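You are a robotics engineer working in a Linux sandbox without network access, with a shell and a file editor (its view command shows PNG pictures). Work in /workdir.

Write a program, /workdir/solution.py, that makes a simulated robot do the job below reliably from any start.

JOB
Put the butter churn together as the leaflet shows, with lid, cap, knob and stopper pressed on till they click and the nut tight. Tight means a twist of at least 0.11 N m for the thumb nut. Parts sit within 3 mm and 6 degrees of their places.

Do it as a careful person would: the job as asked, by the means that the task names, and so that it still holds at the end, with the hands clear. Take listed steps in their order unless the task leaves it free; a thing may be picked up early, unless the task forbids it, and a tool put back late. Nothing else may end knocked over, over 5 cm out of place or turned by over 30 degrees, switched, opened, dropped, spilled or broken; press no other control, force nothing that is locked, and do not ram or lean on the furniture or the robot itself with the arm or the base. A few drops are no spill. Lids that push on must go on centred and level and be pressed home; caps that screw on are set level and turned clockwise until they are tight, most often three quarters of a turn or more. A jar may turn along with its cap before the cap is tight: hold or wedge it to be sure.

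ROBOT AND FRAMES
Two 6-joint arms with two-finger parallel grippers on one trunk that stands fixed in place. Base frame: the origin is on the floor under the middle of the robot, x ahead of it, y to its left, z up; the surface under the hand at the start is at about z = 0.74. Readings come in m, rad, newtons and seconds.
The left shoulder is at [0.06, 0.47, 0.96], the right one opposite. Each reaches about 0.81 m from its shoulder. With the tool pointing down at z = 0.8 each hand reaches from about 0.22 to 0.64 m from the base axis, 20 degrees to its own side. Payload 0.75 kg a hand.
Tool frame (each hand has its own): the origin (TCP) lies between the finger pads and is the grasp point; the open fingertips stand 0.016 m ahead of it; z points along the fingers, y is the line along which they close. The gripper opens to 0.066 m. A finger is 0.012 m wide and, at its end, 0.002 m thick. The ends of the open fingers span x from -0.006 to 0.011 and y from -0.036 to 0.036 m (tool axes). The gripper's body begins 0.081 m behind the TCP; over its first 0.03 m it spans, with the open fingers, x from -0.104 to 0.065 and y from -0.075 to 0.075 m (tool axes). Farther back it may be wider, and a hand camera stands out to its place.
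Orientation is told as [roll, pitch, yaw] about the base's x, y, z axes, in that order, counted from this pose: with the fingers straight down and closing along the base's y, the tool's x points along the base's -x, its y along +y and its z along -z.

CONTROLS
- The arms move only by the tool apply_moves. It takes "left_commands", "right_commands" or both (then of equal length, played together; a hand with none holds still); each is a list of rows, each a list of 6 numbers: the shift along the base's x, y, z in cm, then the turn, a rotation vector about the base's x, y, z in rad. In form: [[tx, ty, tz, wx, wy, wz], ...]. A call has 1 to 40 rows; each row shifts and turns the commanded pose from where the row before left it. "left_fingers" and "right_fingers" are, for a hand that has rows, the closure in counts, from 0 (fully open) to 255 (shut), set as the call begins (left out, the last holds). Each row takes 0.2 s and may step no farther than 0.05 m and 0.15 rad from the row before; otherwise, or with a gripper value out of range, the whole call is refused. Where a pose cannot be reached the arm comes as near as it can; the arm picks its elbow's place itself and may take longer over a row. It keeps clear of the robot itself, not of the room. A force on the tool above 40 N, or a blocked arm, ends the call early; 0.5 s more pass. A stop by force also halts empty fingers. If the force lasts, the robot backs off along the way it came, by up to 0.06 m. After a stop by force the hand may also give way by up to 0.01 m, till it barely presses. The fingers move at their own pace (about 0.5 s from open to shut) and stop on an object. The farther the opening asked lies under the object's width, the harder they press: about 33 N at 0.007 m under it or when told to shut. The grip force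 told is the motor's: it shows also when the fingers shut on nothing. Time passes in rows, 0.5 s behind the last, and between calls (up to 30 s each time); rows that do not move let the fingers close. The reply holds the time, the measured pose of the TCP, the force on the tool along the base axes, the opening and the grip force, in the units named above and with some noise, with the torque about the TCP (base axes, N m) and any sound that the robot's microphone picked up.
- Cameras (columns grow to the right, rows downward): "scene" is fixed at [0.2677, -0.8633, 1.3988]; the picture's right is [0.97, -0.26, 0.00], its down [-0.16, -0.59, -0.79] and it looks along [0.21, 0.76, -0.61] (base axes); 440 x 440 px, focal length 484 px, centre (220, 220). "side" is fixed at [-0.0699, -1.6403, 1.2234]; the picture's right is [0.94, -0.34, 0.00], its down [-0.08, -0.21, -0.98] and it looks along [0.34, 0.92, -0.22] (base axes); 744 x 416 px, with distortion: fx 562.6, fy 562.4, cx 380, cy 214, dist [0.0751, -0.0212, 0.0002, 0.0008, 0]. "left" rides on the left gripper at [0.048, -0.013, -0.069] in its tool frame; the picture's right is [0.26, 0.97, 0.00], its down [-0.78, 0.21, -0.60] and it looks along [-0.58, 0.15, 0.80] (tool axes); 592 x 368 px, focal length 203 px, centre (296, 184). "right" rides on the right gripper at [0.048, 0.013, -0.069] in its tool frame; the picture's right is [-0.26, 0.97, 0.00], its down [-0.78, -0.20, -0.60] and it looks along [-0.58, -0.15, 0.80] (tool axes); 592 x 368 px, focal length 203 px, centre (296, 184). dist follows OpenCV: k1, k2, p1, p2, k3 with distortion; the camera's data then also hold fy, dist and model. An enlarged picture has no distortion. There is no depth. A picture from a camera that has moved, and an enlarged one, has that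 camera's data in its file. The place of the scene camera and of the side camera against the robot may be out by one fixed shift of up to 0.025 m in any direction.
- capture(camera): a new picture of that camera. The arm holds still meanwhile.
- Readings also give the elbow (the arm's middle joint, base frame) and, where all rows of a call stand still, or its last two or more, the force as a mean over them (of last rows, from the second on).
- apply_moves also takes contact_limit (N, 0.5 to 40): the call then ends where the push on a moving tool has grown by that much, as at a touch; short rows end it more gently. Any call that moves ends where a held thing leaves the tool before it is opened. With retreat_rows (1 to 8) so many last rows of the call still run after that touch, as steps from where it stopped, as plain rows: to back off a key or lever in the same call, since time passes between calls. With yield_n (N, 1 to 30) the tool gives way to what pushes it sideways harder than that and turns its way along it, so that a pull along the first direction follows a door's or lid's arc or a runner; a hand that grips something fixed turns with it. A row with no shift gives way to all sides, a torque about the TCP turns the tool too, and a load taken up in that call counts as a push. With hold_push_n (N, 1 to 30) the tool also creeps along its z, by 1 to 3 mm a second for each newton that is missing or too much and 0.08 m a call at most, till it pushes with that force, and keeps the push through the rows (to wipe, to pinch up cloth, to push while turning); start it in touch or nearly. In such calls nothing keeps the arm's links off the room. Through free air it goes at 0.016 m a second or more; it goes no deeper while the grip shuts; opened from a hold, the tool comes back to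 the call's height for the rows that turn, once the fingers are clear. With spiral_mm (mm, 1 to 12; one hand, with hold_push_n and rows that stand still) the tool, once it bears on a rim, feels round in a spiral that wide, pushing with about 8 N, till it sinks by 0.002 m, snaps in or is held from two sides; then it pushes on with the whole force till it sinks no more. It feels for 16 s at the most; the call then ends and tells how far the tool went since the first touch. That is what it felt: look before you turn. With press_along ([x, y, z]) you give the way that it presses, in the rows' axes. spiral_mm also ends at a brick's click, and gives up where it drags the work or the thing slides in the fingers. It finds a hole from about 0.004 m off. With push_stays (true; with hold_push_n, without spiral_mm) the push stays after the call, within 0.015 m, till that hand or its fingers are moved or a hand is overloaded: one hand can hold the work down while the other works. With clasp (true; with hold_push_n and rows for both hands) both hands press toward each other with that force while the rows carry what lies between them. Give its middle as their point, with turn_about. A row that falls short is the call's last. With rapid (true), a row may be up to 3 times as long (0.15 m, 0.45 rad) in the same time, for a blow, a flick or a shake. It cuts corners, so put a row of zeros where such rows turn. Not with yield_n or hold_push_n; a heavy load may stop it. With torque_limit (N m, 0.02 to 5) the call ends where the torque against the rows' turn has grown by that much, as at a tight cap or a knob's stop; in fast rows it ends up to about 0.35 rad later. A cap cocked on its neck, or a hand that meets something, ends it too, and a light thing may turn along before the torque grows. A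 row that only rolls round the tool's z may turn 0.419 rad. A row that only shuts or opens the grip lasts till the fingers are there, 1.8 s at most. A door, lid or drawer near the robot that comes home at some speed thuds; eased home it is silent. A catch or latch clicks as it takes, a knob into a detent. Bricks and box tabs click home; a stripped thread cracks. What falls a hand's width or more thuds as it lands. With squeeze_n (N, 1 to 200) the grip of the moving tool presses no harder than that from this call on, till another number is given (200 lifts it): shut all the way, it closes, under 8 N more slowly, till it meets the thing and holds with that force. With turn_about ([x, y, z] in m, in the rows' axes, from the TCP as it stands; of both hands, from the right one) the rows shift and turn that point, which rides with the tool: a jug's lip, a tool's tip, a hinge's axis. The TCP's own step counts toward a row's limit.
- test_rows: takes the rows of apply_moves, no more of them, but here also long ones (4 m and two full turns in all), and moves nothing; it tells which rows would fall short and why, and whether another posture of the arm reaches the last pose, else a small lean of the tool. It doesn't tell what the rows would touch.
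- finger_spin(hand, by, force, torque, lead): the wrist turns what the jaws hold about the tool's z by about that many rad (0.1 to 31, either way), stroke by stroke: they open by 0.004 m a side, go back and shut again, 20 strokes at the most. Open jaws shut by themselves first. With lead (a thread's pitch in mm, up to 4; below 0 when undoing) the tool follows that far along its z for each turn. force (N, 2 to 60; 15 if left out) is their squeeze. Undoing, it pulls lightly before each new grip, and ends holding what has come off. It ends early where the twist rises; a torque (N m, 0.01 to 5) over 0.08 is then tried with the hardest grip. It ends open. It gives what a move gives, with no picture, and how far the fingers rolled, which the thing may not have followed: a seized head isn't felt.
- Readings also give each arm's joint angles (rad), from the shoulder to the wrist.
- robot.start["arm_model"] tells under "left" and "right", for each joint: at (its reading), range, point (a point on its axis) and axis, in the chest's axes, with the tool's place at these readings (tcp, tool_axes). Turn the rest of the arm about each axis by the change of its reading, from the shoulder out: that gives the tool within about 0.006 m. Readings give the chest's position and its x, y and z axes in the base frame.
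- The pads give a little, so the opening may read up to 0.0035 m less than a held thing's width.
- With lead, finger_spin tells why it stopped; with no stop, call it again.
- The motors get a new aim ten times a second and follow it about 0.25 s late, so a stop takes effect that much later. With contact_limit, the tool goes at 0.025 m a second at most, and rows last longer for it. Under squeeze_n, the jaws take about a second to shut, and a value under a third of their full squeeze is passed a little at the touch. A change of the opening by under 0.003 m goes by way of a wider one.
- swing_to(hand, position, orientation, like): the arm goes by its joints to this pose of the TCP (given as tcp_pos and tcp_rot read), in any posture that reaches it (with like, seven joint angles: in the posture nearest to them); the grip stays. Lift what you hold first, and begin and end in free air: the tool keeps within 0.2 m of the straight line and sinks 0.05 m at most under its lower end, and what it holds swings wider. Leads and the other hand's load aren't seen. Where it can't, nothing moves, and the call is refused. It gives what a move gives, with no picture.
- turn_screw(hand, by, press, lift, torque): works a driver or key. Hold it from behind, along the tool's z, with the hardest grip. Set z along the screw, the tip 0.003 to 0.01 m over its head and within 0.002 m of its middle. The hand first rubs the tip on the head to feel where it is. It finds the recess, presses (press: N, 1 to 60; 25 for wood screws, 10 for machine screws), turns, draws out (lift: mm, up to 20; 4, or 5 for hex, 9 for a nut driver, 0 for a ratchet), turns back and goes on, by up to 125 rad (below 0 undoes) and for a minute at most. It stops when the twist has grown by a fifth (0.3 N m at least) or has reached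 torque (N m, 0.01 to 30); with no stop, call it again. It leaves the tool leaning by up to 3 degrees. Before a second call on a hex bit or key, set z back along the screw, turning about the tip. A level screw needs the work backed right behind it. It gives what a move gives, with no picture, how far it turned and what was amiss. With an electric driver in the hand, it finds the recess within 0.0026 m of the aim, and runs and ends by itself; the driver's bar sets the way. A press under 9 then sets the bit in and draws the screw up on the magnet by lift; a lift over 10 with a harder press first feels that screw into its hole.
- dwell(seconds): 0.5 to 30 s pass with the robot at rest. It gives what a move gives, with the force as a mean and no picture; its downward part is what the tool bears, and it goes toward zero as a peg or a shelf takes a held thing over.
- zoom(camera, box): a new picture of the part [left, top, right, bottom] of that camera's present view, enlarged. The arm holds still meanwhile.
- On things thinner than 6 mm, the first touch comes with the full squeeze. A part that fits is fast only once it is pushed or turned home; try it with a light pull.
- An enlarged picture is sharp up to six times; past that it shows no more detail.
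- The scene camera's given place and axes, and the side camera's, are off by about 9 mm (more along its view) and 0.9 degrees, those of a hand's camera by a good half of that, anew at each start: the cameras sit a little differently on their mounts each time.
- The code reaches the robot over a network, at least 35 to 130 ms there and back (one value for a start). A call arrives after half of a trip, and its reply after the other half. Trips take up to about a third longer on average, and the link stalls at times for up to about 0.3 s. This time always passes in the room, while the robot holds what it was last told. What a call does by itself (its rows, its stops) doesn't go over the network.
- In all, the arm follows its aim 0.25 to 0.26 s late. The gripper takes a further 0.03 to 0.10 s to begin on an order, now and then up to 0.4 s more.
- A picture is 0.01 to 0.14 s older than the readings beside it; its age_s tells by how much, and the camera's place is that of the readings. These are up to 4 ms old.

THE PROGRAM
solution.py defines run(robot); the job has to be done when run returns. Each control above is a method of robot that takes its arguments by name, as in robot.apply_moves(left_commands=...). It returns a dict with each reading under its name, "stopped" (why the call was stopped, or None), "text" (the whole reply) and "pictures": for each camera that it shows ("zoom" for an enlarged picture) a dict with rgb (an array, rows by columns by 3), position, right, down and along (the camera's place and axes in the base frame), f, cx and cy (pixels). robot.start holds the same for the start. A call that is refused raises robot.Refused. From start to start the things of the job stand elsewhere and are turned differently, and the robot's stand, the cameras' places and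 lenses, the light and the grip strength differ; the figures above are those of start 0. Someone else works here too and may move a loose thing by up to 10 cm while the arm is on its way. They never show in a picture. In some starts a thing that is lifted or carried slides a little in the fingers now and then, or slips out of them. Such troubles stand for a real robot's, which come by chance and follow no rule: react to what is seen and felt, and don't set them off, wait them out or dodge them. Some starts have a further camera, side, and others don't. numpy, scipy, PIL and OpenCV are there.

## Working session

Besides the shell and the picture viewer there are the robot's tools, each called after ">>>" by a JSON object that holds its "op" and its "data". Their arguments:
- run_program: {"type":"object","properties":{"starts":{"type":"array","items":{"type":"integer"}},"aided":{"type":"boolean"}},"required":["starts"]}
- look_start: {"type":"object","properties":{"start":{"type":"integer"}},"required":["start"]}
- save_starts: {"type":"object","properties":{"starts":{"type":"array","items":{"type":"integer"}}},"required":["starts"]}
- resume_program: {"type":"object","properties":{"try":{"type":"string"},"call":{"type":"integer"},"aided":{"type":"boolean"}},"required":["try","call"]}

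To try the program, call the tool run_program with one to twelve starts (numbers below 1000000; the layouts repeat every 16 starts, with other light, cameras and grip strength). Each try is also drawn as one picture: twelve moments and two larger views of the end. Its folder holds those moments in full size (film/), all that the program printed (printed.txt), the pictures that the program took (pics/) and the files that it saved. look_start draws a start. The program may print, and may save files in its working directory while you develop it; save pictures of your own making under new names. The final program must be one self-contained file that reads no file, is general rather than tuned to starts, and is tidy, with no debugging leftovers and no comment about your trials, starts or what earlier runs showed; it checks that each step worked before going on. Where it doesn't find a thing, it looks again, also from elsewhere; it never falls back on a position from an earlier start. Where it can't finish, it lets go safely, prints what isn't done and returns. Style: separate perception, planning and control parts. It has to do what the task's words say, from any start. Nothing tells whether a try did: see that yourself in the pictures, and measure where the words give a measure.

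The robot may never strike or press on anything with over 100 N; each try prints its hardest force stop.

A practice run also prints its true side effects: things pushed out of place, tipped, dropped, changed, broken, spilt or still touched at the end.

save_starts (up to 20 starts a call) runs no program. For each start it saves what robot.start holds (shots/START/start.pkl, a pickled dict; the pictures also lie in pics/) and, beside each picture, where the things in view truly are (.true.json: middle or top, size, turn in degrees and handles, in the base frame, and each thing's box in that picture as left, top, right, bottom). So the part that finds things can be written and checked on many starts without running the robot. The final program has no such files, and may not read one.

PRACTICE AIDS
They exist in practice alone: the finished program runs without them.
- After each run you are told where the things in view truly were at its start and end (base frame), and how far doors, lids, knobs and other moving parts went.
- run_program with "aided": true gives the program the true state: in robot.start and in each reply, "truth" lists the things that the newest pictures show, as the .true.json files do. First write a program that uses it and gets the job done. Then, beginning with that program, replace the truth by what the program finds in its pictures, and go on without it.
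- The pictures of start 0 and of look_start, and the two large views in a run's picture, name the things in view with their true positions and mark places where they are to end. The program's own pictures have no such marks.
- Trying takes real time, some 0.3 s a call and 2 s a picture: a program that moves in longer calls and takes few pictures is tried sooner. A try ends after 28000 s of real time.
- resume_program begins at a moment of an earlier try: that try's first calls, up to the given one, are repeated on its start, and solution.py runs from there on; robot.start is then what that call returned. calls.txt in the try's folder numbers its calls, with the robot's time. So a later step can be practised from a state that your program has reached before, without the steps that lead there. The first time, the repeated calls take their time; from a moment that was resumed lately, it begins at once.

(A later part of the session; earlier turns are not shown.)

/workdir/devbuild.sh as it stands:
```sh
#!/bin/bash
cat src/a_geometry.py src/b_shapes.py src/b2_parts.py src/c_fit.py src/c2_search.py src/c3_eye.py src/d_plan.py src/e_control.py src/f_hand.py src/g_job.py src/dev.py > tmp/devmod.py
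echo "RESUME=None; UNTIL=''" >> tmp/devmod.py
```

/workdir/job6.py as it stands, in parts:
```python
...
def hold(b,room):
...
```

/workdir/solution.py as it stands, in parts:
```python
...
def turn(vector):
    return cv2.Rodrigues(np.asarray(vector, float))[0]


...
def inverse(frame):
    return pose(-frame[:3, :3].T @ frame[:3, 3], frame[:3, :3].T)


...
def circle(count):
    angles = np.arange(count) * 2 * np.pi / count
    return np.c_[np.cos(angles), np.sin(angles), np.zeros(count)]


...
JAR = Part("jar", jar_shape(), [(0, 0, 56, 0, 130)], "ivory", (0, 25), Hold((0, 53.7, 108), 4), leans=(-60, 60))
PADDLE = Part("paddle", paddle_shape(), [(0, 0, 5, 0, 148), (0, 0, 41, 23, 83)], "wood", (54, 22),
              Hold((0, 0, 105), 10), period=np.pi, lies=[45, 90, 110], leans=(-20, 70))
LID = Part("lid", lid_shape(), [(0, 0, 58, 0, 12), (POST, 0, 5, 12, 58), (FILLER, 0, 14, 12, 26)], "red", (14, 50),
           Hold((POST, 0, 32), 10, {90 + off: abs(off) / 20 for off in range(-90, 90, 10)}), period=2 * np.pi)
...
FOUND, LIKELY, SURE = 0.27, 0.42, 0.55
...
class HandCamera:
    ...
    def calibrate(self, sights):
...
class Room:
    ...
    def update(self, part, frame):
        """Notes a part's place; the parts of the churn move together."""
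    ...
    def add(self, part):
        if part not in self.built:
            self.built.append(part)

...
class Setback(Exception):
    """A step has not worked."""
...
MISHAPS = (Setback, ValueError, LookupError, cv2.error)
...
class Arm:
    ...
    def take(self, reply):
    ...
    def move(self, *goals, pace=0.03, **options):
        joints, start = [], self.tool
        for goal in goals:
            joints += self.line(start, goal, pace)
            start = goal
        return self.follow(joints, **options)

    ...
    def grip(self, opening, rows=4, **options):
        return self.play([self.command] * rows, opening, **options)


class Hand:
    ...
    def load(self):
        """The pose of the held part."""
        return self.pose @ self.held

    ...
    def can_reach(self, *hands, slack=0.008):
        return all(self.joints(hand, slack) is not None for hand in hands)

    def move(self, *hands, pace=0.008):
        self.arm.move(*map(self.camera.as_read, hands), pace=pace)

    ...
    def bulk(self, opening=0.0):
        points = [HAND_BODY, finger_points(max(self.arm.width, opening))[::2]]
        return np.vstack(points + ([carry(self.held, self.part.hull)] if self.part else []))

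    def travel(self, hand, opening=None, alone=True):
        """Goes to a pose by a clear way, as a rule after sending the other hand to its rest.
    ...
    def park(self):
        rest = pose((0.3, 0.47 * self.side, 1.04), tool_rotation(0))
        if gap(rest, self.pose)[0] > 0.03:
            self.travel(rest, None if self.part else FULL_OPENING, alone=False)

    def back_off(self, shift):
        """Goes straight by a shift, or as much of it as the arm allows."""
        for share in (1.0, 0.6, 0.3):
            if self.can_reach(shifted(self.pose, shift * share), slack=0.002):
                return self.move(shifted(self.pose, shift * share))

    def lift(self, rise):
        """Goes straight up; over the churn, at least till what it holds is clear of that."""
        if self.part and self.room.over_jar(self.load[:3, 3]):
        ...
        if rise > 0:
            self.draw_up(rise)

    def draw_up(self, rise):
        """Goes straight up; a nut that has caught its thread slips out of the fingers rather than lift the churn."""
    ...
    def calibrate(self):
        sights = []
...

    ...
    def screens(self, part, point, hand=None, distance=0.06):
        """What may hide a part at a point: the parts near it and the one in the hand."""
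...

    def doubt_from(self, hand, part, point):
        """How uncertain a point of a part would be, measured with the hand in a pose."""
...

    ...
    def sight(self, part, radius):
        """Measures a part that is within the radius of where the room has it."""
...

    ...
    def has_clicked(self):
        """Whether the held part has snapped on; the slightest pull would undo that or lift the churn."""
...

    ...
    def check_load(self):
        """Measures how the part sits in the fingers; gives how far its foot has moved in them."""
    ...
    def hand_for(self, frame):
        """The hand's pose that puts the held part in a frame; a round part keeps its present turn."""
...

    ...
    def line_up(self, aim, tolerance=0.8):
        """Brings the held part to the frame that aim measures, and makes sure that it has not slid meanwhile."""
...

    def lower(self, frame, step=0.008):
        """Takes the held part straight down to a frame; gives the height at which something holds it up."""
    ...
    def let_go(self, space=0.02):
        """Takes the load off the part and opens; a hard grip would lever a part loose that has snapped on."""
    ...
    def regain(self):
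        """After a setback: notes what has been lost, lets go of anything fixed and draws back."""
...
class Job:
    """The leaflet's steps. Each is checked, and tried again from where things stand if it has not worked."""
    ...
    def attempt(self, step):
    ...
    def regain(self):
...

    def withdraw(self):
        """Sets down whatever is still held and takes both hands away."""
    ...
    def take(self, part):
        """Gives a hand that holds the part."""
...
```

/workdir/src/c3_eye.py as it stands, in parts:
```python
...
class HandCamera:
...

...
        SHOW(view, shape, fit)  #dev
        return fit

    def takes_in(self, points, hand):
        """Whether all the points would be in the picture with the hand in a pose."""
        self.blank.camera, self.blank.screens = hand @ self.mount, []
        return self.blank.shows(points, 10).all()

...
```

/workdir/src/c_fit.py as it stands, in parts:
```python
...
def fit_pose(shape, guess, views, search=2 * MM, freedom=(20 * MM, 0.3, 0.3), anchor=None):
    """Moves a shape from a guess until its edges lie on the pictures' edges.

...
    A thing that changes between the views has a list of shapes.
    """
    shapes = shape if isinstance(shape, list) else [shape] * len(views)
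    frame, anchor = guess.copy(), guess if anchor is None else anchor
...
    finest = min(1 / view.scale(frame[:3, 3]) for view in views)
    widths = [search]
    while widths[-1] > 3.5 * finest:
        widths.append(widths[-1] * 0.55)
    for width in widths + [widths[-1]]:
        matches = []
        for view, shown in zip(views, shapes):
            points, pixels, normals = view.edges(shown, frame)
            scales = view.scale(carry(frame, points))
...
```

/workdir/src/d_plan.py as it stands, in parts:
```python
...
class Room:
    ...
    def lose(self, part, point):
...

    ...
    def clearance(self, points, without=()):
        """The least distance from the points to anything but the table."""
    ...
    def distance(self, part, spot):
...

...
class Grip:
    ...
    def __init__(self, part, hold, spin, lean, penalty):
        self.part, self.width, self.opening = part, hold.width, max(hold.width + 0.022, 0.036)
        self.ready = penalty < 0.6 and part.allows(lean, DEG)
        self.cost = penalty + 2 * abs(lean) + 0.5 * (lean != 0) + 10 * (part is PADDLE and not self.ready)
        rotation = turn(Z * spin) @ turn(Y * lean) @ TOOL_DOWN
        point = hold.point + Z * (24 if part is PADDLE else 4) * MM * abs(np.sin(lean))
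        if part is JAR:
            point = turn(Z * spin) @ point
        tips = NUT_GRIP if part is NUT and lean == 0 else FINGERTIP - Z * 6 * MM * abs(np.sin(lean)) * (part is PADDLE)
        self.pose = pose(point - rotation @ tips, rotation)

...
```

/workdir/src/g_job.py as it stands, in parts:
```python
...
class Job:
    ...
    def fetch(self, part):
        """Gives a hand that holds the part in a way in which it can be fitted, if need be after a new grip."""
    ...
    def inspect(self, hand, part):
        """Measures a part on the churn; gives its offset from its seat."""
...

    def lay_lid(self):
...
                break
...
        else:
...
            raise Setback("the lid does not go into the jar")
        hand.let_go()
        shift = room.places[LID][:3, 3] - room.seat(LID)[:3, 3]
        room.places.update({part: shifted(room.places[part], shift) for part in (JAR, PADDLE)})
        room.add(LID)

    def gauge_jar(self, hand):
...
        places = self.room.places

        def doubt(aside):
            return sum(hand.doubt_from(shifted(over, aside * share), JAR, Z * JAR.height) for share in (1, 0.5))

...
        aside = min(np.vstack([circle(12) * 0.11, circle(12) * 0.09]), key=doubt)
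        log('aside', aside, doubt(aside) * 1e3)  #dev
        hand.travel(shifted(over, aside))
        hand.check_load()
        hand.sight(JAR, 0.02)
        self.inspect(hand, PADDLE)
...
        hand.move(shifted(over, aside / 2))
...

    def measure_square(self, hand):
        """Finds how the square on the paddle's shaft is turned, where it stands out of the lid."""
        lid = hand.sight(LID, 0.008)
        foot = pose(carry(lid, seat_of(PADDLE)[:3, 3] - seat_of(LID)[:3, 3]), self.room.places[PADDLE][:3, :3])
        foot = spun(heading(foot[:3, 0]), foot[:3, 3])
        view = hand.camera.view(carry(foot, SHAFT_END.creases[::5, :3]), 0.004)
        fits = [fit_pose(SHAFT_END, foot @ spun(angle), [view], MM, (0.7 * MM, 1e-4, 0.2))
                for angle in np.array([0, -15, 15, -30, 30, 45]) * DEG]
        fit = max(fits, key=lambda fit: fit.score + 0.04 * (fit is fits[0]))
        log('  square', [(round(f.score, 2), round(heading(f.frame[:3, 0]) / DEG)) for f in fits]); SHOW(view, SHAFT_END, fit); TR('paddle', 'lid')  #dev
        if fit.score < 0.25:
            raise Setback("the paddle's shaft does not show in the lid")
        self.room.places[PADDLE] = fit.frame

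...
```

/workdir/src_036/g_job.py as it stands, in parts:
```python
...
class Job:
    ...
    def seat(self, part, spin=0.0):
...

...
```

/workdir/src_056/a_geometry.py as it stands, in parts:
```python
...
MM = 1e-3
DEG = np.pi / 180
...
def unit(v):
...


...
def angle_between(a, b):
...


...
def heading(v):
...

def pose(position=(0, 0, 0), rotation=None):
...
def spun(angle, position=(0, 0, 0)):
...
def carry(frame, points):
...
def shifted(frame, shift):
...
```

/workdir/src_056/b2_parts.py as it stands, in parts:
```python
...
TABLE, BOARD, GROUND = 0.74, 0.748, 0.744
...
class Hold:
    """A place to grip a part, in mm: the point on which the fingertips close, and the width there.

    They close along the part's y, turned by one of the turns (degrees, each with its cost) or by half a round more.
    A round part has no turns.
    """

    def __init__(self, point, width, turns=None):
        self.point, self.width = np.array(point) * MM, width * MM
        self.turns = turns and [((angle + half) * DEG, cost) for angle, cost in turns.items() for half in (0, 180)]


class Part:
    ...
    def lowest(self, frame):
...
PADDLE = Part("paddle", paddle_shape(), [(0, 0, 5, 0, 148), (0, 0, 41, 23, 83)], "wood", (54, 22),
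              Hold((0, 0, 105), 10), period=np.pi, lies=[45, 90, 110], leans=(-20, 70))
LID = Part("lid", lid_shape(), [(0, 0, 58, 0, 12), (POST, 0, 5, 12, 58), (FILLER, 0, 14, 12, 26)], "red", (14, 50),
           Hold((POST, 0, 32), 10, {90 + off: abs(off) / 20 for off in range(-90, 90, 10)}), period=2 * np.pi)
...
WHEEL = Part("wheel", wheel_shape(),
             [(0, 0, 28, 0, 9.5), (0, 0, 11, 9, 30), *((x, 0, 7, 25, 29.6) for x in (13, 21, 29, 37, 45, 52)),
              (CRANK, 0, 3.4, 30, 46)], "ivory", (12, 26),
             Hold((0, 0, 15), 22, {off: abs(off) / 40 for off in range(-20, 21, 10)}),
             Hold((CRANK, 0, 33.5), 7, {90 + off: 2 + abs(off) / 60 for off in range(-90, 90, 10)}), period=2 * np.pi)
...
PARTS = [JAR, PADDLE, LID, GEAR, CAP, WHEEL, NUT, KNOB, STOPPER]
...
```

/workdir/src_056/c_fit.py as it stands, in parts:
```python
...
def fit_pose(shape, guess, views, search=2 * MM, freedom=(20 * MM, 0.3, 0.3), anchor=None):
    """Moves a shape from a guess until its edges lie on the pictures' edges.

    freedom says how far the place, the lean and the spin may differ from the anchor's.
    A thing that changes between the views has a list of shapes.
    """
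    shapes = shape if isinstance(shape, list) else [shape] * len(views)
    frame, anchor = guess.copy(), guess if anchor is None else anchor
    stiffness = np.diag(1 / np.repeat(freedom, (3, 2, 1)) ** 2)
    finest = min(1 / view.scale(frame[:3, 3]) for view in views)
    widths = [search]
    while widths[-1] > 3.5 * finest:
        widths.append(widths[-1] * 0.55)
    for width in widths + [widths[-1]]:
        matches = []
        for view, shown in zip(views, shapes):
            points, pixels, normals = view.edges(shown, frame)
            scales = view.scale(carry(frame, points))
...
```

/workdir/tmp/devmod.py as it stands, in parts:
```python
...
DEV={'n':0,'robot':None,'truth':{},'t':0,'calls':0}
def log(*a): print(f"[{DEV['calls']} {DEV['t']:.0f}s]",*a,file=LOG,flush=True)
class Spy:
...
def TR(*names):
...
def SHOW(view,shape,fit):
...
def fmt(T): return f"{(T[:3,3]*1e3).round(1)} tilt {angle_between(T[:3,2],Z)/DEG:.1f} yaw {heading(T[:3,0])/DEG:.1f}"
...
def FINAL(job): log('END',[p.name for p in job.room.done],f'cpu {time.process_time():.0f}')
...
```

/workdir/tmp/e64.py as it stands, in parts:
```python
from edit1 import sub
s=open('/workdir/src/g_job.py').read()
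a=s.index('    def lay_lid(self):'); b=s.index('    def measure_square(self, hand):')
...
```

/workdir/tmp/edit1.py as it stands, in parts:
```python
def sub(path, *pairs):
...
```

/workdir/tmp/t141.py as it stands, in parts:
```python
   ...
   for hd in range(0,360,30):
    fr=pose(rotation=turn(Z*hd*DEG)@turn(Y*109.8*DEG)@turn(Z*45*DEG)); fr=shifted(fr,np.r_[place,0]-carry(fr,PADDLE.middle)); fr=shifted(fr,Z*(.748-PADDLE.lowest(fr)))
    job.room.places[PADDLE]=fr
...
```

View /workdir/tmp/o.png

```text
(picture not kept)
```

```bash
cd /workdir; cmp solution.py final_052.py && echo safe; diff -rq src src_056; cat > tmp/e68.py <<'E'
from edit1 import sub
import re
s=open('/workdir/src/g_job.py').read()
a=s.index('    def lay_lid(self):'); b=s.index('    def measure_square(self, hand):')
new='''    def lay_lid(self):
        """Threads the lid onto the paddle's pin and then into the jar, feeling about where it does not sink.
        A miss pushes the pin aside, so that is measured anew each time."""
        room, feel = self.room, [np.zeros(3), *circle(4) * 2 * MM]
        for shift in feel[:1] + feel:
            hand = self.fetch(LID)
            rim, pin = self.gauge_jar(hand) + shift
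            hand.move(hand.hand_for(spun(self.LID_TURN, pin + Z * 0.015)))
            if self.sink_lid(hand, pin, 7 * MM, 12 * MM, 8.5 * MM):
                break
            hand.lift(0.0)
        else:
            raise Setback("the lid does not go over the paddle's pin")
        if not any(self.sink_lid(hand, rim + shift, 5 * MM, 9 * MM, 1.5 * MM) for shift in feel):
            raise Setback("the lid does not go into the jar")
        hand.let_go()
        shift = room.places[LID][:3, 3] - room.seat(LID)[:3, 3]
        room.places.update({part: shifted(room.places[part], shift) for part in (JAR, PADDLE)})
        room.add(LID)

    def gauge_jar(self, hand):
        """The lid hides the jar's rim and the paddle's pin, so they are measured from aside. The hand's unknown turn
        makes them seem to drift across as it comes nearer: a second look from halfway tells by how much."""
        places = self.room.places

        def doubt(aside):
            return sum(hand.doubt_from(shifted(over, aside * share), JAR, Z * JAR.height) for share in (1, 0.5))

        over = hand.hand_for(spun(self.LID_TURN, places[JAR][:3, 3] + Z * 0.174))
        aside = min(np.vstack([circle(12) * 0.11, circle(12) * 0.09]), key=doubt)
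        log('aside', aside, doubt(aside) * 1e3)  #dev
        hand.travel(shifted(over, aside))
        hand.check_load()
        hand.sight(JAR, 0.02)
        self.inspect(hand, PADDLE)
        rim, pin = (carry(places[part], Z * part.height) for part in (JAR, PADDLE))
        hand.move(shifted(over, aside / 2))
        fit = hand.camera.follow_across(JAR.shape, places[JAR] @ spun(heading(aside @ places[JAR][:3, :3])),
                                        hand.screens(JAR, rim))
        drift = carry(fit.frame, Z * JAR.height) - rim
        log('seen', rim * 1e3, (pin - rim) * 1e3, 'drift', drift * 1e3, round(fit.score, 2), fit.count, fmt(fit.frame), f'v{DEV["n"]}')  #dev
        if fit.score < LIKELY or np.hypot(drift @ unit(aside), drift[2]) > 2 * MM:
            raise Setback("the two views of the jar do not agree")
        return np.array([rim, pin]) + 2 * drift * (1, 1, 0)

    def sink_lid(self, hand, point, hover, depth, enough):
        """Lowers the lid round a hidden point; unless it sinks enough below that, draws it up again."""
        frame = spun(self.LID_TURN, point)
        hand.line_up(lambda: shifted(frame, Z * hover), 1.2)
        log('  HOVER', (hand.load[:3, 3] - point) * 1e3); TR('lid', 'jar', 'paddle')  #dev
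        hand.lower(shifted(frame, -Z * depth))
        hand.check_load()
        sunk = point[2] - hand.load[2, 3]
        log('  REL lid', depth, (hand.load[:3, 3] - point) * 1e3, fmt(hand.load)); TR('lid', 'jar', 'paddle')  #dev
        if hand.has_clicked() or sunk > enough and angle_between(hand.load[:3, 2], Z) < 3 * DEG:
            return True
        hand.draw_up(sunk + hover + 0.004)
        hand.check_load()
        return False

'''
open('/workdir/src/g_job.py','w').write(s[:a]+new+s[b:])
sub('c_fit.py',
('''    freedom says how far the place, the lean and the spin may differ from the anchor's.
''','''    freedom says how far the place (as a whole, or along each axis), the lean and the spin may differ from the anchor's.
'''),
('''    stiffness = np.diag(1 / np.repeat(freedom, (3, 2, 1)) ** 2)
''','''    stiffness = np.diag(1 / np.r_[np.ones(3) * freedom[0], freedom[1], freedom[1:]] ** 2)
'''))
sub('c3_eye.py',
('''    def takes_in(self, points, hand):
''','''    def follow_across(self, shape, frame, screens):
        """Follows a shape that may seem to have shifted along its own y by some millimetres, but hardly otherwise."""
        view = self.view(carry(frame, shape.creases[::5, :3]), 8 * MM, screens)
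        freedom = (np.array([0.3, 3, 0.1]) * MM, 0.002, 0.002)
        fit = max((fit_pose(shape, frame @ pose(Y * across * MM), [view], 2 * MM, freedom)
                   for across in range(-6, 7, 2)), key=lambda fit: fit.score)
        SHOW(view, shape, fit)  #dev
        return fit

    def takes_in(self, points, hand):
'''))
E
cd tmp && python3 e68.py && cd .. && ./devbuild.sh && python3 -c "
import sys; sys.path.insert(0,'tmp'); import devmod" ; grep -n "def circle" -A6 src/a_geometry.py; grep -n "def heading" -A4 src/a_geometry.py
```

```text
safe
Files src/c2_search.py and src_056/c2_search.py differ
Files src/d_plan.py and src_056/d_plan.py differ
Files src/f_hand.py and src_056/f_hand.py differ
Files src/g_job.py and src_056/g_job.py differ
68:def heading(v):
69-    return float(np.arctan2(v[1], v[0]))
70-
71-
72-def pose(position=(0, 0, 0), rotation=None):
```

```bash
cd /workdir; cat > tmp/e69.py <<'E'
from edit1 import sub
sub('b2_parts.py',
('''    A round part has no turns.
    """

    def __init__(self, point, width, turns=None):
        self.point, self.width = np.array(point) * MM, width * MM
''','''    A round part has no turns. Fingers that lie across the part's axis take it higher by creep.
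    """

    def __init__(self, point, width, turns=None, creep=4):
        self.point, self.width, self.creep = np.array(point) * MM, width * MM, creep * MM
'''),
('''              Hold((0, 0, 105), 10), period=np.pi, lies=[45, 90, 110], leans=(-20, 70))
''','''              Hold((0, 0, 105), 10, creep=24), Hold((0, 0, 8), 10),
              period=np.pi, lies=[45, 90, 110], leans=(-20, 70))
'''))
sub('d_plan.py',
('''hold.point + Z * (24 if part is PADDLE else 4) * MM * abs(np.sin(lean))''','''hold.point + Z * hold.creep * abs(np.sin(lean))'''))
E
cd tmp && python3 e69.py && cd .. && ./devbuild.sh && sed -i 's/turn(Z\*45\*DEG))/turn(Z*30*DEG))/; /for sp in range(0,180,10)/,+1d' tmp/t141.py && python3 tmp/t141.py
cat > tmp/exp_fall.py <<'E'

def from_truth(job):
    for h in sorted(job.hands,key=lambda h:-abs(h.pose[1,3])): h.park()
    for h in job.hands: h.calibrate()
    for p in PARTS:
        t=DEV['truth'].get(p.name)
        if t:
            R=turn(Z*t['yaw']*DEG)@turn(Y*t['tilt']*DEG); job.room.update(p,pose(np.array(t['centre'])-R@(p.middle+(X*.0153 if p is WHEEL else 0)),R))
def run(robot):
    robot=Spy(robot); job=Job(robot); from_truth(job); room=job.room
    rng=np.random.default_rng(int(abs(DEV['truth']['jar']['centre'][1])*1e4)+SEED)
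    home=room.places[PADDLE][:3,3].copy()
    try:
        job.attempt(job.stand_jar); room.done.append(JAR)
        for k in range(FALLS):
            log('===== fall',k)
            def go():
                if PADDLE in room.built: room.built.remove(PADDLE)
                hand=job.take(PADDLE)
                for _ in range(400):
                    spot=home[:2]+rng.uniform(-.08,.08,2)
                    if min(room.distance(p,spot) for p in room.places)<.06: continue
                    R=turn(Z*rng.uniform(0,6.28))@turn(hand.held[1,:3]*rng.choice([-1,1])*24*DEG)
                    fr=pose([*spot,0],R); fr=shifted(fr,Z*(BOARD+.012-PADDLE.lowest(fr))); there=fr@inverse(hand.held)
                    if hand.can_reach(there,shifted(there,Z*.07),slack=.015) and room.clearance(carry(there,hand.bulk()))>.012: break
                else: raise KeyboardInterrupt
                hand.travel(shifted(there,Z*.05)); hand.move(there); hand.arm.grip(.06,6); hand.part=None; room.lose(PADDLE,fr[:3,3]); hand.back_off(Z*.07)
            try: job.attempt(go)
            except KeyboardInterrupt: log('RESULT no place'); job.attempt(job.stand_paddle); continue
            robot.capture(camera='scene'); t=dict(DEV['truth']['paddle']); t0=DEV['t']
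            log('FELL',t['centre'],t['yaw'],'tilt',t['tilt'])
            try:
                job.attempt(job.stand_paddle); log('RESULT',t['centre'],t['yaw'],'tilt',t['tilt'],'ok',f"{DEV['t']-t0:.0f}s")
            except MISHAPS as e:
                log('RESULT',t['centre'],t['yaw'],'tilt',t['tilt'],'FAILED',e,f"{DEV['t']-t0:.0f}s"); raise
        room.done.append(PADDLE); log('===== lid'); job.attempt(job.fit_lid); log('CHECKPOINT lid')
    except MISHAPS as e:
        log('stopped',e); job.regain()
    job.withdraw(); FINAL(job)
E
./build.sh - ''; cat tmp/exp_fall.py >> solution.py; echo "SEED=1; FALLS=3" >> solution.py; python3 -c "import solution"
```

```text
(0.558, 0.325) 0 left 14.26 False tilt 5 lean -105 offlevel 0.0 along 13.4 depth 5.6 over 41.6
(0.558, 0.325) 30 left 14.29 False tilt 15 lean 95 offlevel 0.0 along 12.5 depth 6.0 over 40.6
(0.558, 0.325) 60 left 14.26 False tilt 15 lean 95 offlevel 0.0 along 12.5 depth 6.0 over 40.6
(0.558, 0.325) 90 left 4.07 True tilt 40 lean 70 offlevel 0.0 along 125.3 depth 4.4 over 2.0
(0.558, 0.325) 120 left 4.19 True tilt 40 lean 70 offlevel 0.0 along 125.3 depth 4.4 over 2.0
(0.558, 0.325) 150 left 14.0 False tilt 15 lean 95 offlevel 0.0 along 12.5 depth 6.0 over 40.6
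(0.558, 0.325) 180 left 14.01 False tilt 15 lean 95 offlevel 0.0 along 12.5 depth 6.0 over 40.6
(0.558, 0.325) 210 left 4.17 True tilt 40 lean 70 offlevel 0.0 along 125.3 depth 4.4 over 2.0
(0.558, 0.325) 240 left 4.06 True tilt 40 lean 70 offlevel 0.0 along 125.3 depth 4.4 over 2.0
(0.558, 0.325) 270 left 14.26 False tilt 15 lean 95 offlevel 0.0 along 12.5 depth 6.0 over 40.6
(0.558, 0.325) 300 left 14.29 False tilt 15 lean 95 offlevel 0.0 along 12.5 depth 6.0 over 40.6
(0.558, 0.325) 330 left 14.24 False tilt 5 lean -105 offlevel 0.0 along 13.4 depth 5.6 over 41.6
(0.35, 0.25) 0 left 4.0 True tilt 40 lean 70 offlevel 0.0 along 125.3 depth 4.4 over 2.0
(0.35, 0.25) 30 left 4.04 True tilt 40 lean 70 offlevel 0.0 along 125.3 depth 4.4 over 2.0
(0.35, 0.25) 60 left 4.11 True tilt 40 lean 70 offlevel 0.0 along 125.3 depth 4.4 over 2.0
(0.35, 0.25) 90 left 4.28 True tilt 40 lean 70 offlevel 0.0 along 125.3 depth 4.4 over 2.0
(0.35, 0.25) 120 left 14.07 False tilt 15 lean 95 offlevel 0.0 along 12.5 depth 6.0 over 40.6
(0.35, 0.25) 150 left 13.98 False tilt 15 lean 95 offlevel 0.0 along 12.5 depth 6.0 over 40.6
(0.35, 0.25) 180 left 14.13 False tilt 15 lean 95 offlevel 0.0 along 12.5 depth 6.0 over 40.6
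(0.35, 0.25) 210 left 14.23 False tilt 15 lean 95 offlevel 0.0 along 12.5 depth 6.0 over 40.6
(0.35, 0.25) 240 left 4.2 True tilt 40 lean 70 offlevel 0.0 along 125.3 depth 4.4 over 2.0
(0.35, 0.25) 270 left 4.03 True tilt 40 lean 70 offlevel 0.0 along 125.3 depth 4.4 over 2.0
(0.35, 0.25) 300 left 3.99 True tilt 40 lean 70 offlevel 0.0 along 125.3 depth 4.4 over 2.0
(0.35, 0.25) 330 left 13.6 False tilt 40 lean -70 offlevel 0.0 along 125.3 depth 4.4 over 2.0
(0.65, 0.1) 0 left 16.03 False tilt 30 lean -140 offlevel 0.0 along 13.5 depth 2.5 over 42.3
(0.65, 0.1) 30 left 16.59 False tilt 38 lean -105 offlevel -0.6 along 13.4 depth 5.6 over 30.6
(0.65, 0.1) 60 left 16.36 False tilt 42 lean 95 offlevel 0.6 along 12.5 depth 6.0 over 30.0
(0.65, 0.1) 90 none
(0.65, 0.1) 120 left 3.95 True tilt 40 lean 70 offlevel 0.0 along 125.3 depth 4.4 over 2.0
(0.65, 0.1) 150 left 3.64 True tilt 40 lean 70 offlevel 0.0 along 125.3 depth 4.4 over 2.0
(0.65, 0.1) 180 left 3.95 True tilt 40 lean 70 offlevel 0.0 along 125.3 depth 4.4 over 2.0
(0.65, 0.1) 210 left 17.37 False tilt 51 lean 95 offlevel -0.72 along 12.5 depth 6.0 over 28.4
(0.65, 0.1) 240 left 16.34 False tilt 42 lean 95 offlevel -0.6 along 12.5 depth 6.0 over 30.0
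(0.65, 0.1) 270 left 16.58 False tilt 38 lean -105 offlevel 0.6 along 13.4 depth 5.6 over 30.6
(0.65, 0.1) 300 left 15.87 False tilt 30 lean -140 offlevel 0.0 along 13.5 depth 2.5 over 42.3
(0.65, 0.1) 330 left 15.45 False tilt 25 lean -135 offlevel 0.0 along 13.8 depth 3.0 over 42.1
```

>>> {"op": "run_program", "data": {"starts": [141,130,137,138,145,147,148,150], "aided": true}}

```text
start 141: the program ran to its end; ended at 446 s after 263 calls; force stops 0; side effects: none; picture: runs/057_start141/film.png
truly, at the start (base frame, m): churn jar middle [0.517, 0.014, 0.805], turned -95.0 degrees; churn paddle middle [0.618, 0.369, 0.822], turned 123.0 degrees; small gear middle [0.439, -0.256, 0.753], turned 36.0 degrees; crank wheel middle [0.452, -0.473, 0.771], turned -33.0 degrees; churn lid middle [0.475, 0.239, 0.777], turned 83.0 degrees; shaft cap middle [0.529, -0.081, 0.746], turned -43.0 degrees; thumb nut middle [0.58, -0.419, 0.754], turned -176.0 degrees; crank knob middle [0.423, -0.119, 0.756], turned 2.0 degrees; filler stopper middle [0.687, -0.209, 0.759], turned 23.0 degrees; parts board middle [0.572, -0.337, 0.744], turned -90.0 degrees; parts board middle [0.555, 0.296, 0.753], turned -86.0 degrees
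truly, at the end (base frame, m): churn jar middle [0.27, -0.005, 0.805], turned -135.0 degrees; churn paddle middle [0.269, -0.005, 0.822], turned -105.0 degrees; small gear middle [0.439, -0.256, 0.753], turned 36.0 degrees; crank wheel middle [0.452, -0.473, 0.771], turned -33.0 degrees; churn lid middle [0.27, -0.005, 0.892], turned 180.0 degrees; shaft cap middle [0.529, -0.081, 0.746], turned -43.0 degrees; thumb nut middle [0.58, -0.419, 0.754], turned -176.0 degrees; crank knob middle [0.423, -0.119, 0.756], turned 2.0 degrees; filler stopper middle [0.687, -0.209, 0.759], turned 23.0 degrees; parts board middle [0.572, -0.337, 0.744], turned -90.0 degrees; parts board middle [0.555, 0.296, 0.753], turned -86.0 degrees

start 130: the program ran to its end; ended at 484 s after 287 calls; force stops 0; side effects: none; picture: runs/057_start130/film.png
truly, at the start (base frame, m): churn jar middle [0.478, -0.152, 0.805], turned 96.0 degrees; churn paddle middle [0.625, -0.029, 0.814], turned 91.0 degrees; small gear middle [0.569, -0.163, 0.745], turned 171.0 degrees; crank wheel middle [0.631, -0.504, 0.771], turned -131.0 degrees; churn lid middle [0.492, 0.31, 0.777], turned 45.0 degrees; shaft cap middle [0.527, -0.529, 0.754], turned 119.0 degrees; thumb nut middle [0.484, -0.46, 0.754], turned -9.0 degrees; crank knob middle [0.788, -0.417, 0.756], turned -24.0 degrees; filler stopper middle [0.42, -0.397, 0.759], turned -57.0 degrees; parts board middle [0.534, 0.222, 0.753], turned -106.0 degrees
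truly, at the end (base frame, m): churn jar middle [0.267, 0.008, 0.805], turned 126.0 degrees; churn paddle middle [0.267, 0.008, 0.822], turned 75.0 degrees; small gear middle [0.569, -0.163, 0.745], turned 171.0 degrees; crank wheel middle [0.631, -0.504, 0.771], turned -131.0 degrees; churn lid middle [0.267, 0.008, 0.891], turned -180.0 degrees; shaft cap middle [0.527, -0.529, 0.754], turned 119.0 degrees; thumb nut middle [0.484, -0.46, 0.754], turned -9.0 degrees; crank knob middle [0.788, -0.417, 0.756], turned -24.0 degrees; filler stopper middle [0.42, -0.397, 0.759], turned -57.0 degrees; parts board middle [0.557, -0.481, 0.744], turned -84.0 degrees; red tape gun middle [0.441, 0.777, 0.769], turned 10.0 degrees

start 137: the program ran to its end; ended at 441 s after 291 calls; force stops 0; side effects: none; picture: runs/057_start137/film.png
truly, at the start (base frame, m): churn jar middle [0.491, 0.113, 0.805], turned -38.0 degrees; churn paddle middle [0.59, 0.279, 0.822], turned -155.0 degrees; small gear middle [0.679, 0.17, 0.745], turned 120.0 degrees; crank wheel middle [0.612, -0.336, 0.771], turned -129.0 degrees; churn lid middle [0.604, 0.442, 0.777], turned -37.0 degrees; shaft cap middle [0.399, -0.016, 0.746], turned -150.0 degrees; thumb nut middle [0.609, -0.211, 0.754], turned -110.0 degrees; crank knob middle [0.527, -0.218, 0.764], turned -120.0 degrees; filler stopper middle [0.41, -0.309, 0.759], turned -4.0 degrees; parts board middle [0.551, -0.235, 0.744], turned -92.0 degrees; parts board middle [0.539, 0.405, 0.753], turned -99.0 degrees
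truly, at the end (base frame, m): churn jar middle [0.277, 0.002, 0.805], turned -55.0 degrees; churn paddle middle [0.277, 0.002, 0.822], turned 71.0 degrees; small gear middle [0.679, 0.17, 0.745], turned 120.0 degrees; crank wheel middle [0.612, -0.336, 0.771], turned -129.0 degrees; churn lid middle [0.277, 0.002, 0.892], turned -179.0 degrees; shaft cap middle [0.3, -0.25, 0.746], turned -165.0 degrees; thumb nut middle [0.609, -0.211, 0.754], turned -110.0 degrees; crank knob middle [0.527, -0.218, 0.764], turned -120.0 degrees; filler stopper middle [0.41, -0.309, 0.759], turned -4.0 degrees; parts board middle [0.539, 0.406, 0.753], turned -99.0 degrees; checked cloth middle [0.387, -0.745, 0.754]

start 138: the program ran to its end; ended at 484 s after 268 calls; force stops 7, the hardest at 40 N; side effects: none; picture: runs/057_start138/film.png
truly, at the start (base frame, m): churn jar middle [0.5, 0.012, 0.805], turned -163.0 degrees; churn paddle middle [0.663, -0.073, 0.814], turned 122.0 degrees; small gear middle [0.611, -0.353, 0.753], turned -53.0 degrees; crank wheel middle [0.451, -0.476, 0.771], turned 164.0 degrees; churn lid middle [0.496, 0.22, 0.777], turned 105.0 degrees; shaft cap middle [0.732, -0.41, 0.754], turned -107.0 degrees; thumb nut middle [0.578, -0.217, 0.754], turned 12.0 degrees; crank knob middle [0.518, -0.222, 0.764], turned 87.0 degrees; filler stopper middle [0.552, -0.408, 0.759], turned 166.0 degrees; parts board middle [0.609, -0.362, 0.744], turned -94.0 degrees
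truly, at the end (base frame, m): churn jar middle [0.276, 0.004, 0.805], turned -154.0 degrees; churn paddle middle [0.261, -0.259, 0.782], turned 123.0 degrees; small gear middle [0.611, -0.353, 0.753], turned -53.0 degrees; crank wheel middle [0.451, -0.476, 0.771], turned 164.0 degrees; churn lid middle [0.496, 0.22, 0.777], turned 105.0 degrees; shaft cap middle [0.732, -0.41, 0.754], turned -107.0 degrees; thumb nut middle [0.578, -0.217, 0.754], turned 12.0 degrees; crank knob middle [0.518, -0.222, 0.764], turned 87.0 degrees; filler stopper middle [0.552, -0.408, 0.759], turned 166.0 degrees; parts board middle [0.609, -0.362, 0.744], turned -94.0 degrees
trying again, as the jar is not where it was
trying again, as stopped in row 7 (right hand): the force on the tool passed its limit at 40 N (the readings are from after the stop); the commanded pose is now the measured one
trying again, as stopped in row 8 (right hand): the force on the tool passed its limit at 40 N (the readings are from after the stop); the commanded pose is now the measured one
trying again, as stopped in row 7 (right hand): the force on the tool passed its limit at 40 N (the readings are from after the stop); the commanded pose is now the measured one
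trying again, as stopped in row 7 (right hand): the force on the tool passed its limit at 40 N (the readings are from after the stop); the commanded pose is now the measured one
trying again, as stopped in row 6 (right hand): the force on the tool passed its limit at 40 N (the readings are from after the stop); the commanded pose is now the measured one
trying again, as stopped in row 7 (right hand): the force on the tool passed its limit at 40 N (the readings are from after the stop); the commanded pose is now the measured one

start 145: the program ran to its end; ended at 351 s after 227 calls; force stops 3, the hardest at 40 N; side effects: none; picture: runs/057_start145/film.png
truly, at the start (base frame, m): churn jar middle [0.62, -0.094, 0.805], turned -51.0 degrees; churn paddle middle [0.465, -0.034, 0.814], turned 102.0 degrees; small gear middle [0.471, -0.328, 0.753], turned 141.0 degrees; crank wheel middle [0.661, -0.487, 0.771], turned -104.0 degrees; churn lid middle [0.44, 0.326, 0.777], turned 58.0 degrees; shaft cap middle [0.607, -0.575, 0.754], turned 28.0 degrees; thumb nut middle [0.42, -0.29, 0.751], turned -47.0 degrees; crank knob middle [0.657, -0.208, 0.756], turned 104.0 degrees; filler stopper middle [0.642, -0.347, 0.759], turned 122.0 degrees; parts board middle [0.537, 0.21, 0.753], turned -92.0 degrees; parts board middle [0.555, -0.455, 0.744], turned -93.0 degrees
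truly, at the end (base frame, m): churn jar middle [0.276, -0.001, 0.805], turned -27.0 degrees; churn paddle middle [0.458, 0.022, 0.767], turned 33.0 degrees; small gear middle [0.471, -0.328, 0.753], turned 141.0 degrees; crank wheel middle [0.661, -0.487, 0.771], turned -104.0 degrees; churn lid middle [0.446, 0.32, 0.777], turned 60.0 degrees; shaft cap middle [0.607, -0.575, 0.754], turned 28.0 degrees; thumb nut middle [0.42, -0.29, 0.751], turned -47.0 degrees; crank knob middle [0.657, -0.208, 0.756], turned 104.0 degrees; filler stopper middle [0.642, -0.347, 0.759], turned 122.0 degrees; parts board middle [0.555, -0.455, 0.744], turned -93.0 degrees; red tape gun middle [0.441, 0.777, 0.769], turned 10.0 degrees
trying again, as the left hand does not come to its place
trying again, as stopped in row 8 (left hand): the force on the tool passed its limit at 40 N (the readings are from after the stop); the commanded pose is now the measured one
trying again, as stopped in row 8 (left hand): the force on the tool passed its limit at 40 N (the readings are from after the stop); the commanded pose is now the measured one
trying again, as the left hand does not come to its place
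trying again, as stopped in row 8 (left hand): the force on the tool passed its limit at 40 N (the readings are from after the stop); the commanded pose is now the measured one
trying again, as the left hand does not come to its place

start 147: the program ran to its end; ended at 470 s after 299 calls; force stops 0; side effects: none; picture: runs/057_start147/film.png
truly, at the start (base frame, m): churn jar middle [0.397, 0.076, 0.805], turned 124.0 degrees; churn paddle middle [0.642, 0.29, 0.822], turned 9.0 degrees; small gear middle [0.561, -0.293, 0.753], turned 34.0 degrees; crank wheel middle [0.711, -0.268, 0.771], turned -158.0 degrees; churn lid middle [0.463, 0.386, 0.777], turned -175.0 degrees; shaft cap middle [0.642, -0.16, 0.754], turned -116.0 degrees; thumb nut middle [0.565, -0.147, 0.754], turned -143.0 degrees; crank knob middle [0.641, 0.087, 0.756], turned 166.0 degrees; filler stopper middle [0.586, -0.361, 0.759], turned 24.0 degrees; parts board middle [0.561, -0.23, 0.744], turned -93.0 degrees
truly, at the end (base frame, m): churn jar middle [0.272, 0.004, 0.805], turned 109.0 degrees; churn paddle middle [0.272, 0.004, 0.822], turned 166.0 degrees; small gear middle [0.561, -0.293, 0.753], turned 34.0 degrees; crank wheel middle [0.711, -0.268, 0.771], turned -158.0 degrees; churn lid middle [0.272, 0.004, 0.891], turned -176.0 degrees; shaft cap middle [0.642, -0.16, 0.754], turned -116.0 degrees; thumb nut middle [0.565, -0.147, 0.754], turned -143.0 degrees; crank knob middle [0.641, 0.087, 0.756], turned 166.0 degrees; filler stopper middle [0.586, -0.361, 0.759], turned 24.0 degrees; parts board middle [0.539, 0.411, 0.753], turned -81.0 degrees; checked cloth middle [0.387, -0.745, 0.754]

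start 148: the program ran to its end; ended at 664 s after 403 calls; force stops 0; side effects: churn lid is still touched; picture: runs/057_start148/film.png
truly, at the start (base frame, m): churn jar middle [0.438, -0.094, 0.805], turned 179.0 degrees; churn paddle middle [0.615, 0.005, 0.814], turned 43.0 degrees; small gear middle [0.587, -0.335, 0.753], turned -98.0 degrees; crank wheel middle [0.742, -0.347, 0.763], turned -171.0 degrees; churn lid middle [0.48, 0.356, 0.777], turned -36.0 degrees; shaft cap middle [0.566, -0.117, 0.746], turned -109.0 degrees; thumb nut middle [0.409, -0.221, 0.754], turned 61.0 degrees; crank knob middle [0.622, -0.123, 0.756], turned -123.0 degrees; filler stopper middle [0.452, -0.373, 0.759], turned -175.0 degrees
truly, at the end (base frame, m): churn jar middle [0.277, -0.008, 0.805], turned -165.0 degrees; churn paddle middle [0.279, -0.013, 0.822], turned -106.0 degrees; small gear middle [0.587, -0.335, 0.753], turned -98.0 degrees; crank wheel middle [0.742, -0.347, 0.763], turned -171.0 degrees; churn lid middle [0.294, 0.251, 0.855], turned 152.0 degrees; shaft cap middle [0.574, -0.2, 0.746], turned -101.0 degrees; thumb nut middle [0.409, -0.221, 0.754], turned 61.0 degrees; crank knob middle [0.622, -0.123, 0.756], turned -123.0 degrees; filler stopper middle [0.452, -0.373, 0.759], turned -175.0 degrees; parts board middle [0.556, 0.277, 0.753], turned -94.0 degrees; parts board middle [0.539, -0.356, 0.744], turned -98.0 degrees
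trying again, as the jar is not where it was
trying again, as the lid cannot be made out in the hand
trying again, as the lid cannot be made out in the hand
trying again, as the lid cannot be made out in the hand
trying again, as the lid cannot be made out in the hand
trying again, as the lid cannot be made out in the hand
trying again, as the lid cannot be made out in the hand

start 150: the program ran to its end; ended at 428 s after 276 calls; force stops 0; side effects: none; picture: runs/057_start150/film.png
truly, at the start (base frame, m): churn jar middle [0.572, -0.01, 0.805], turned -92.0 degrees; churn paddle middle [0.587, 0.163, 0.822], turned -116.0 degrees; small gear middle [0.462, 0.017, 0.745], turned 86.0 degrees; crank wheel middle [0.537, -0.386, 0.771], turned -161.0 degrees; churn lid middle [0.512, 0.284, 0.777], turned 75.0 degrees; shaft cap middle [0.368, -0.457, 0.746], turned -175.0 degrees; thumb nut middle [0.541, -0.165, 0.754], turned 0.0 degrees; crank knob middle [0.504, -0.128, 0.756], turned 160.0 degrees; filler stopper middle [0.622, -0.417, 0.759], turned -58.0 degrees; parts board middle [0.56, 0.298, 0.753], turned -90.0 degrees
truly, at the end (base frame, m): churn jar middle [0.277, -0.007, 0.805], turned -79.0 degrees; churn paddle middle [0.277, -0.007, 0.822], turned 74.0 degrees; small gear middle [0.462, 0.017, 0.745], turned 86.0 degrees; crank wheel middle [0.537, -0.386, 0.771], turned -161.0 degrees; churn lid middle [0.277, -0.007, 0.891], turned -179.0 degrees; shaft cap middle [0.368, -0.457, 0.746], turned -175.0 degrees; thumb nut middle [0.541, -0.165, 0.754], turned 0.0 degrees; crank knob middle [0.3, -0.25, 0.756], turned 164.0 degrees; filler stopper middle [0.622, -0.417, 0.759], turned -58.0 degrees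; parts board middle [0.56, 0.298, 0.753], turned -90.0 degrees; checked cloth middle [0.387, -0.795, 0.754]; parts board middle [0.572, -0.287, 0.744], turned -90.0 degrees
trying again, as the knob is in the way
```

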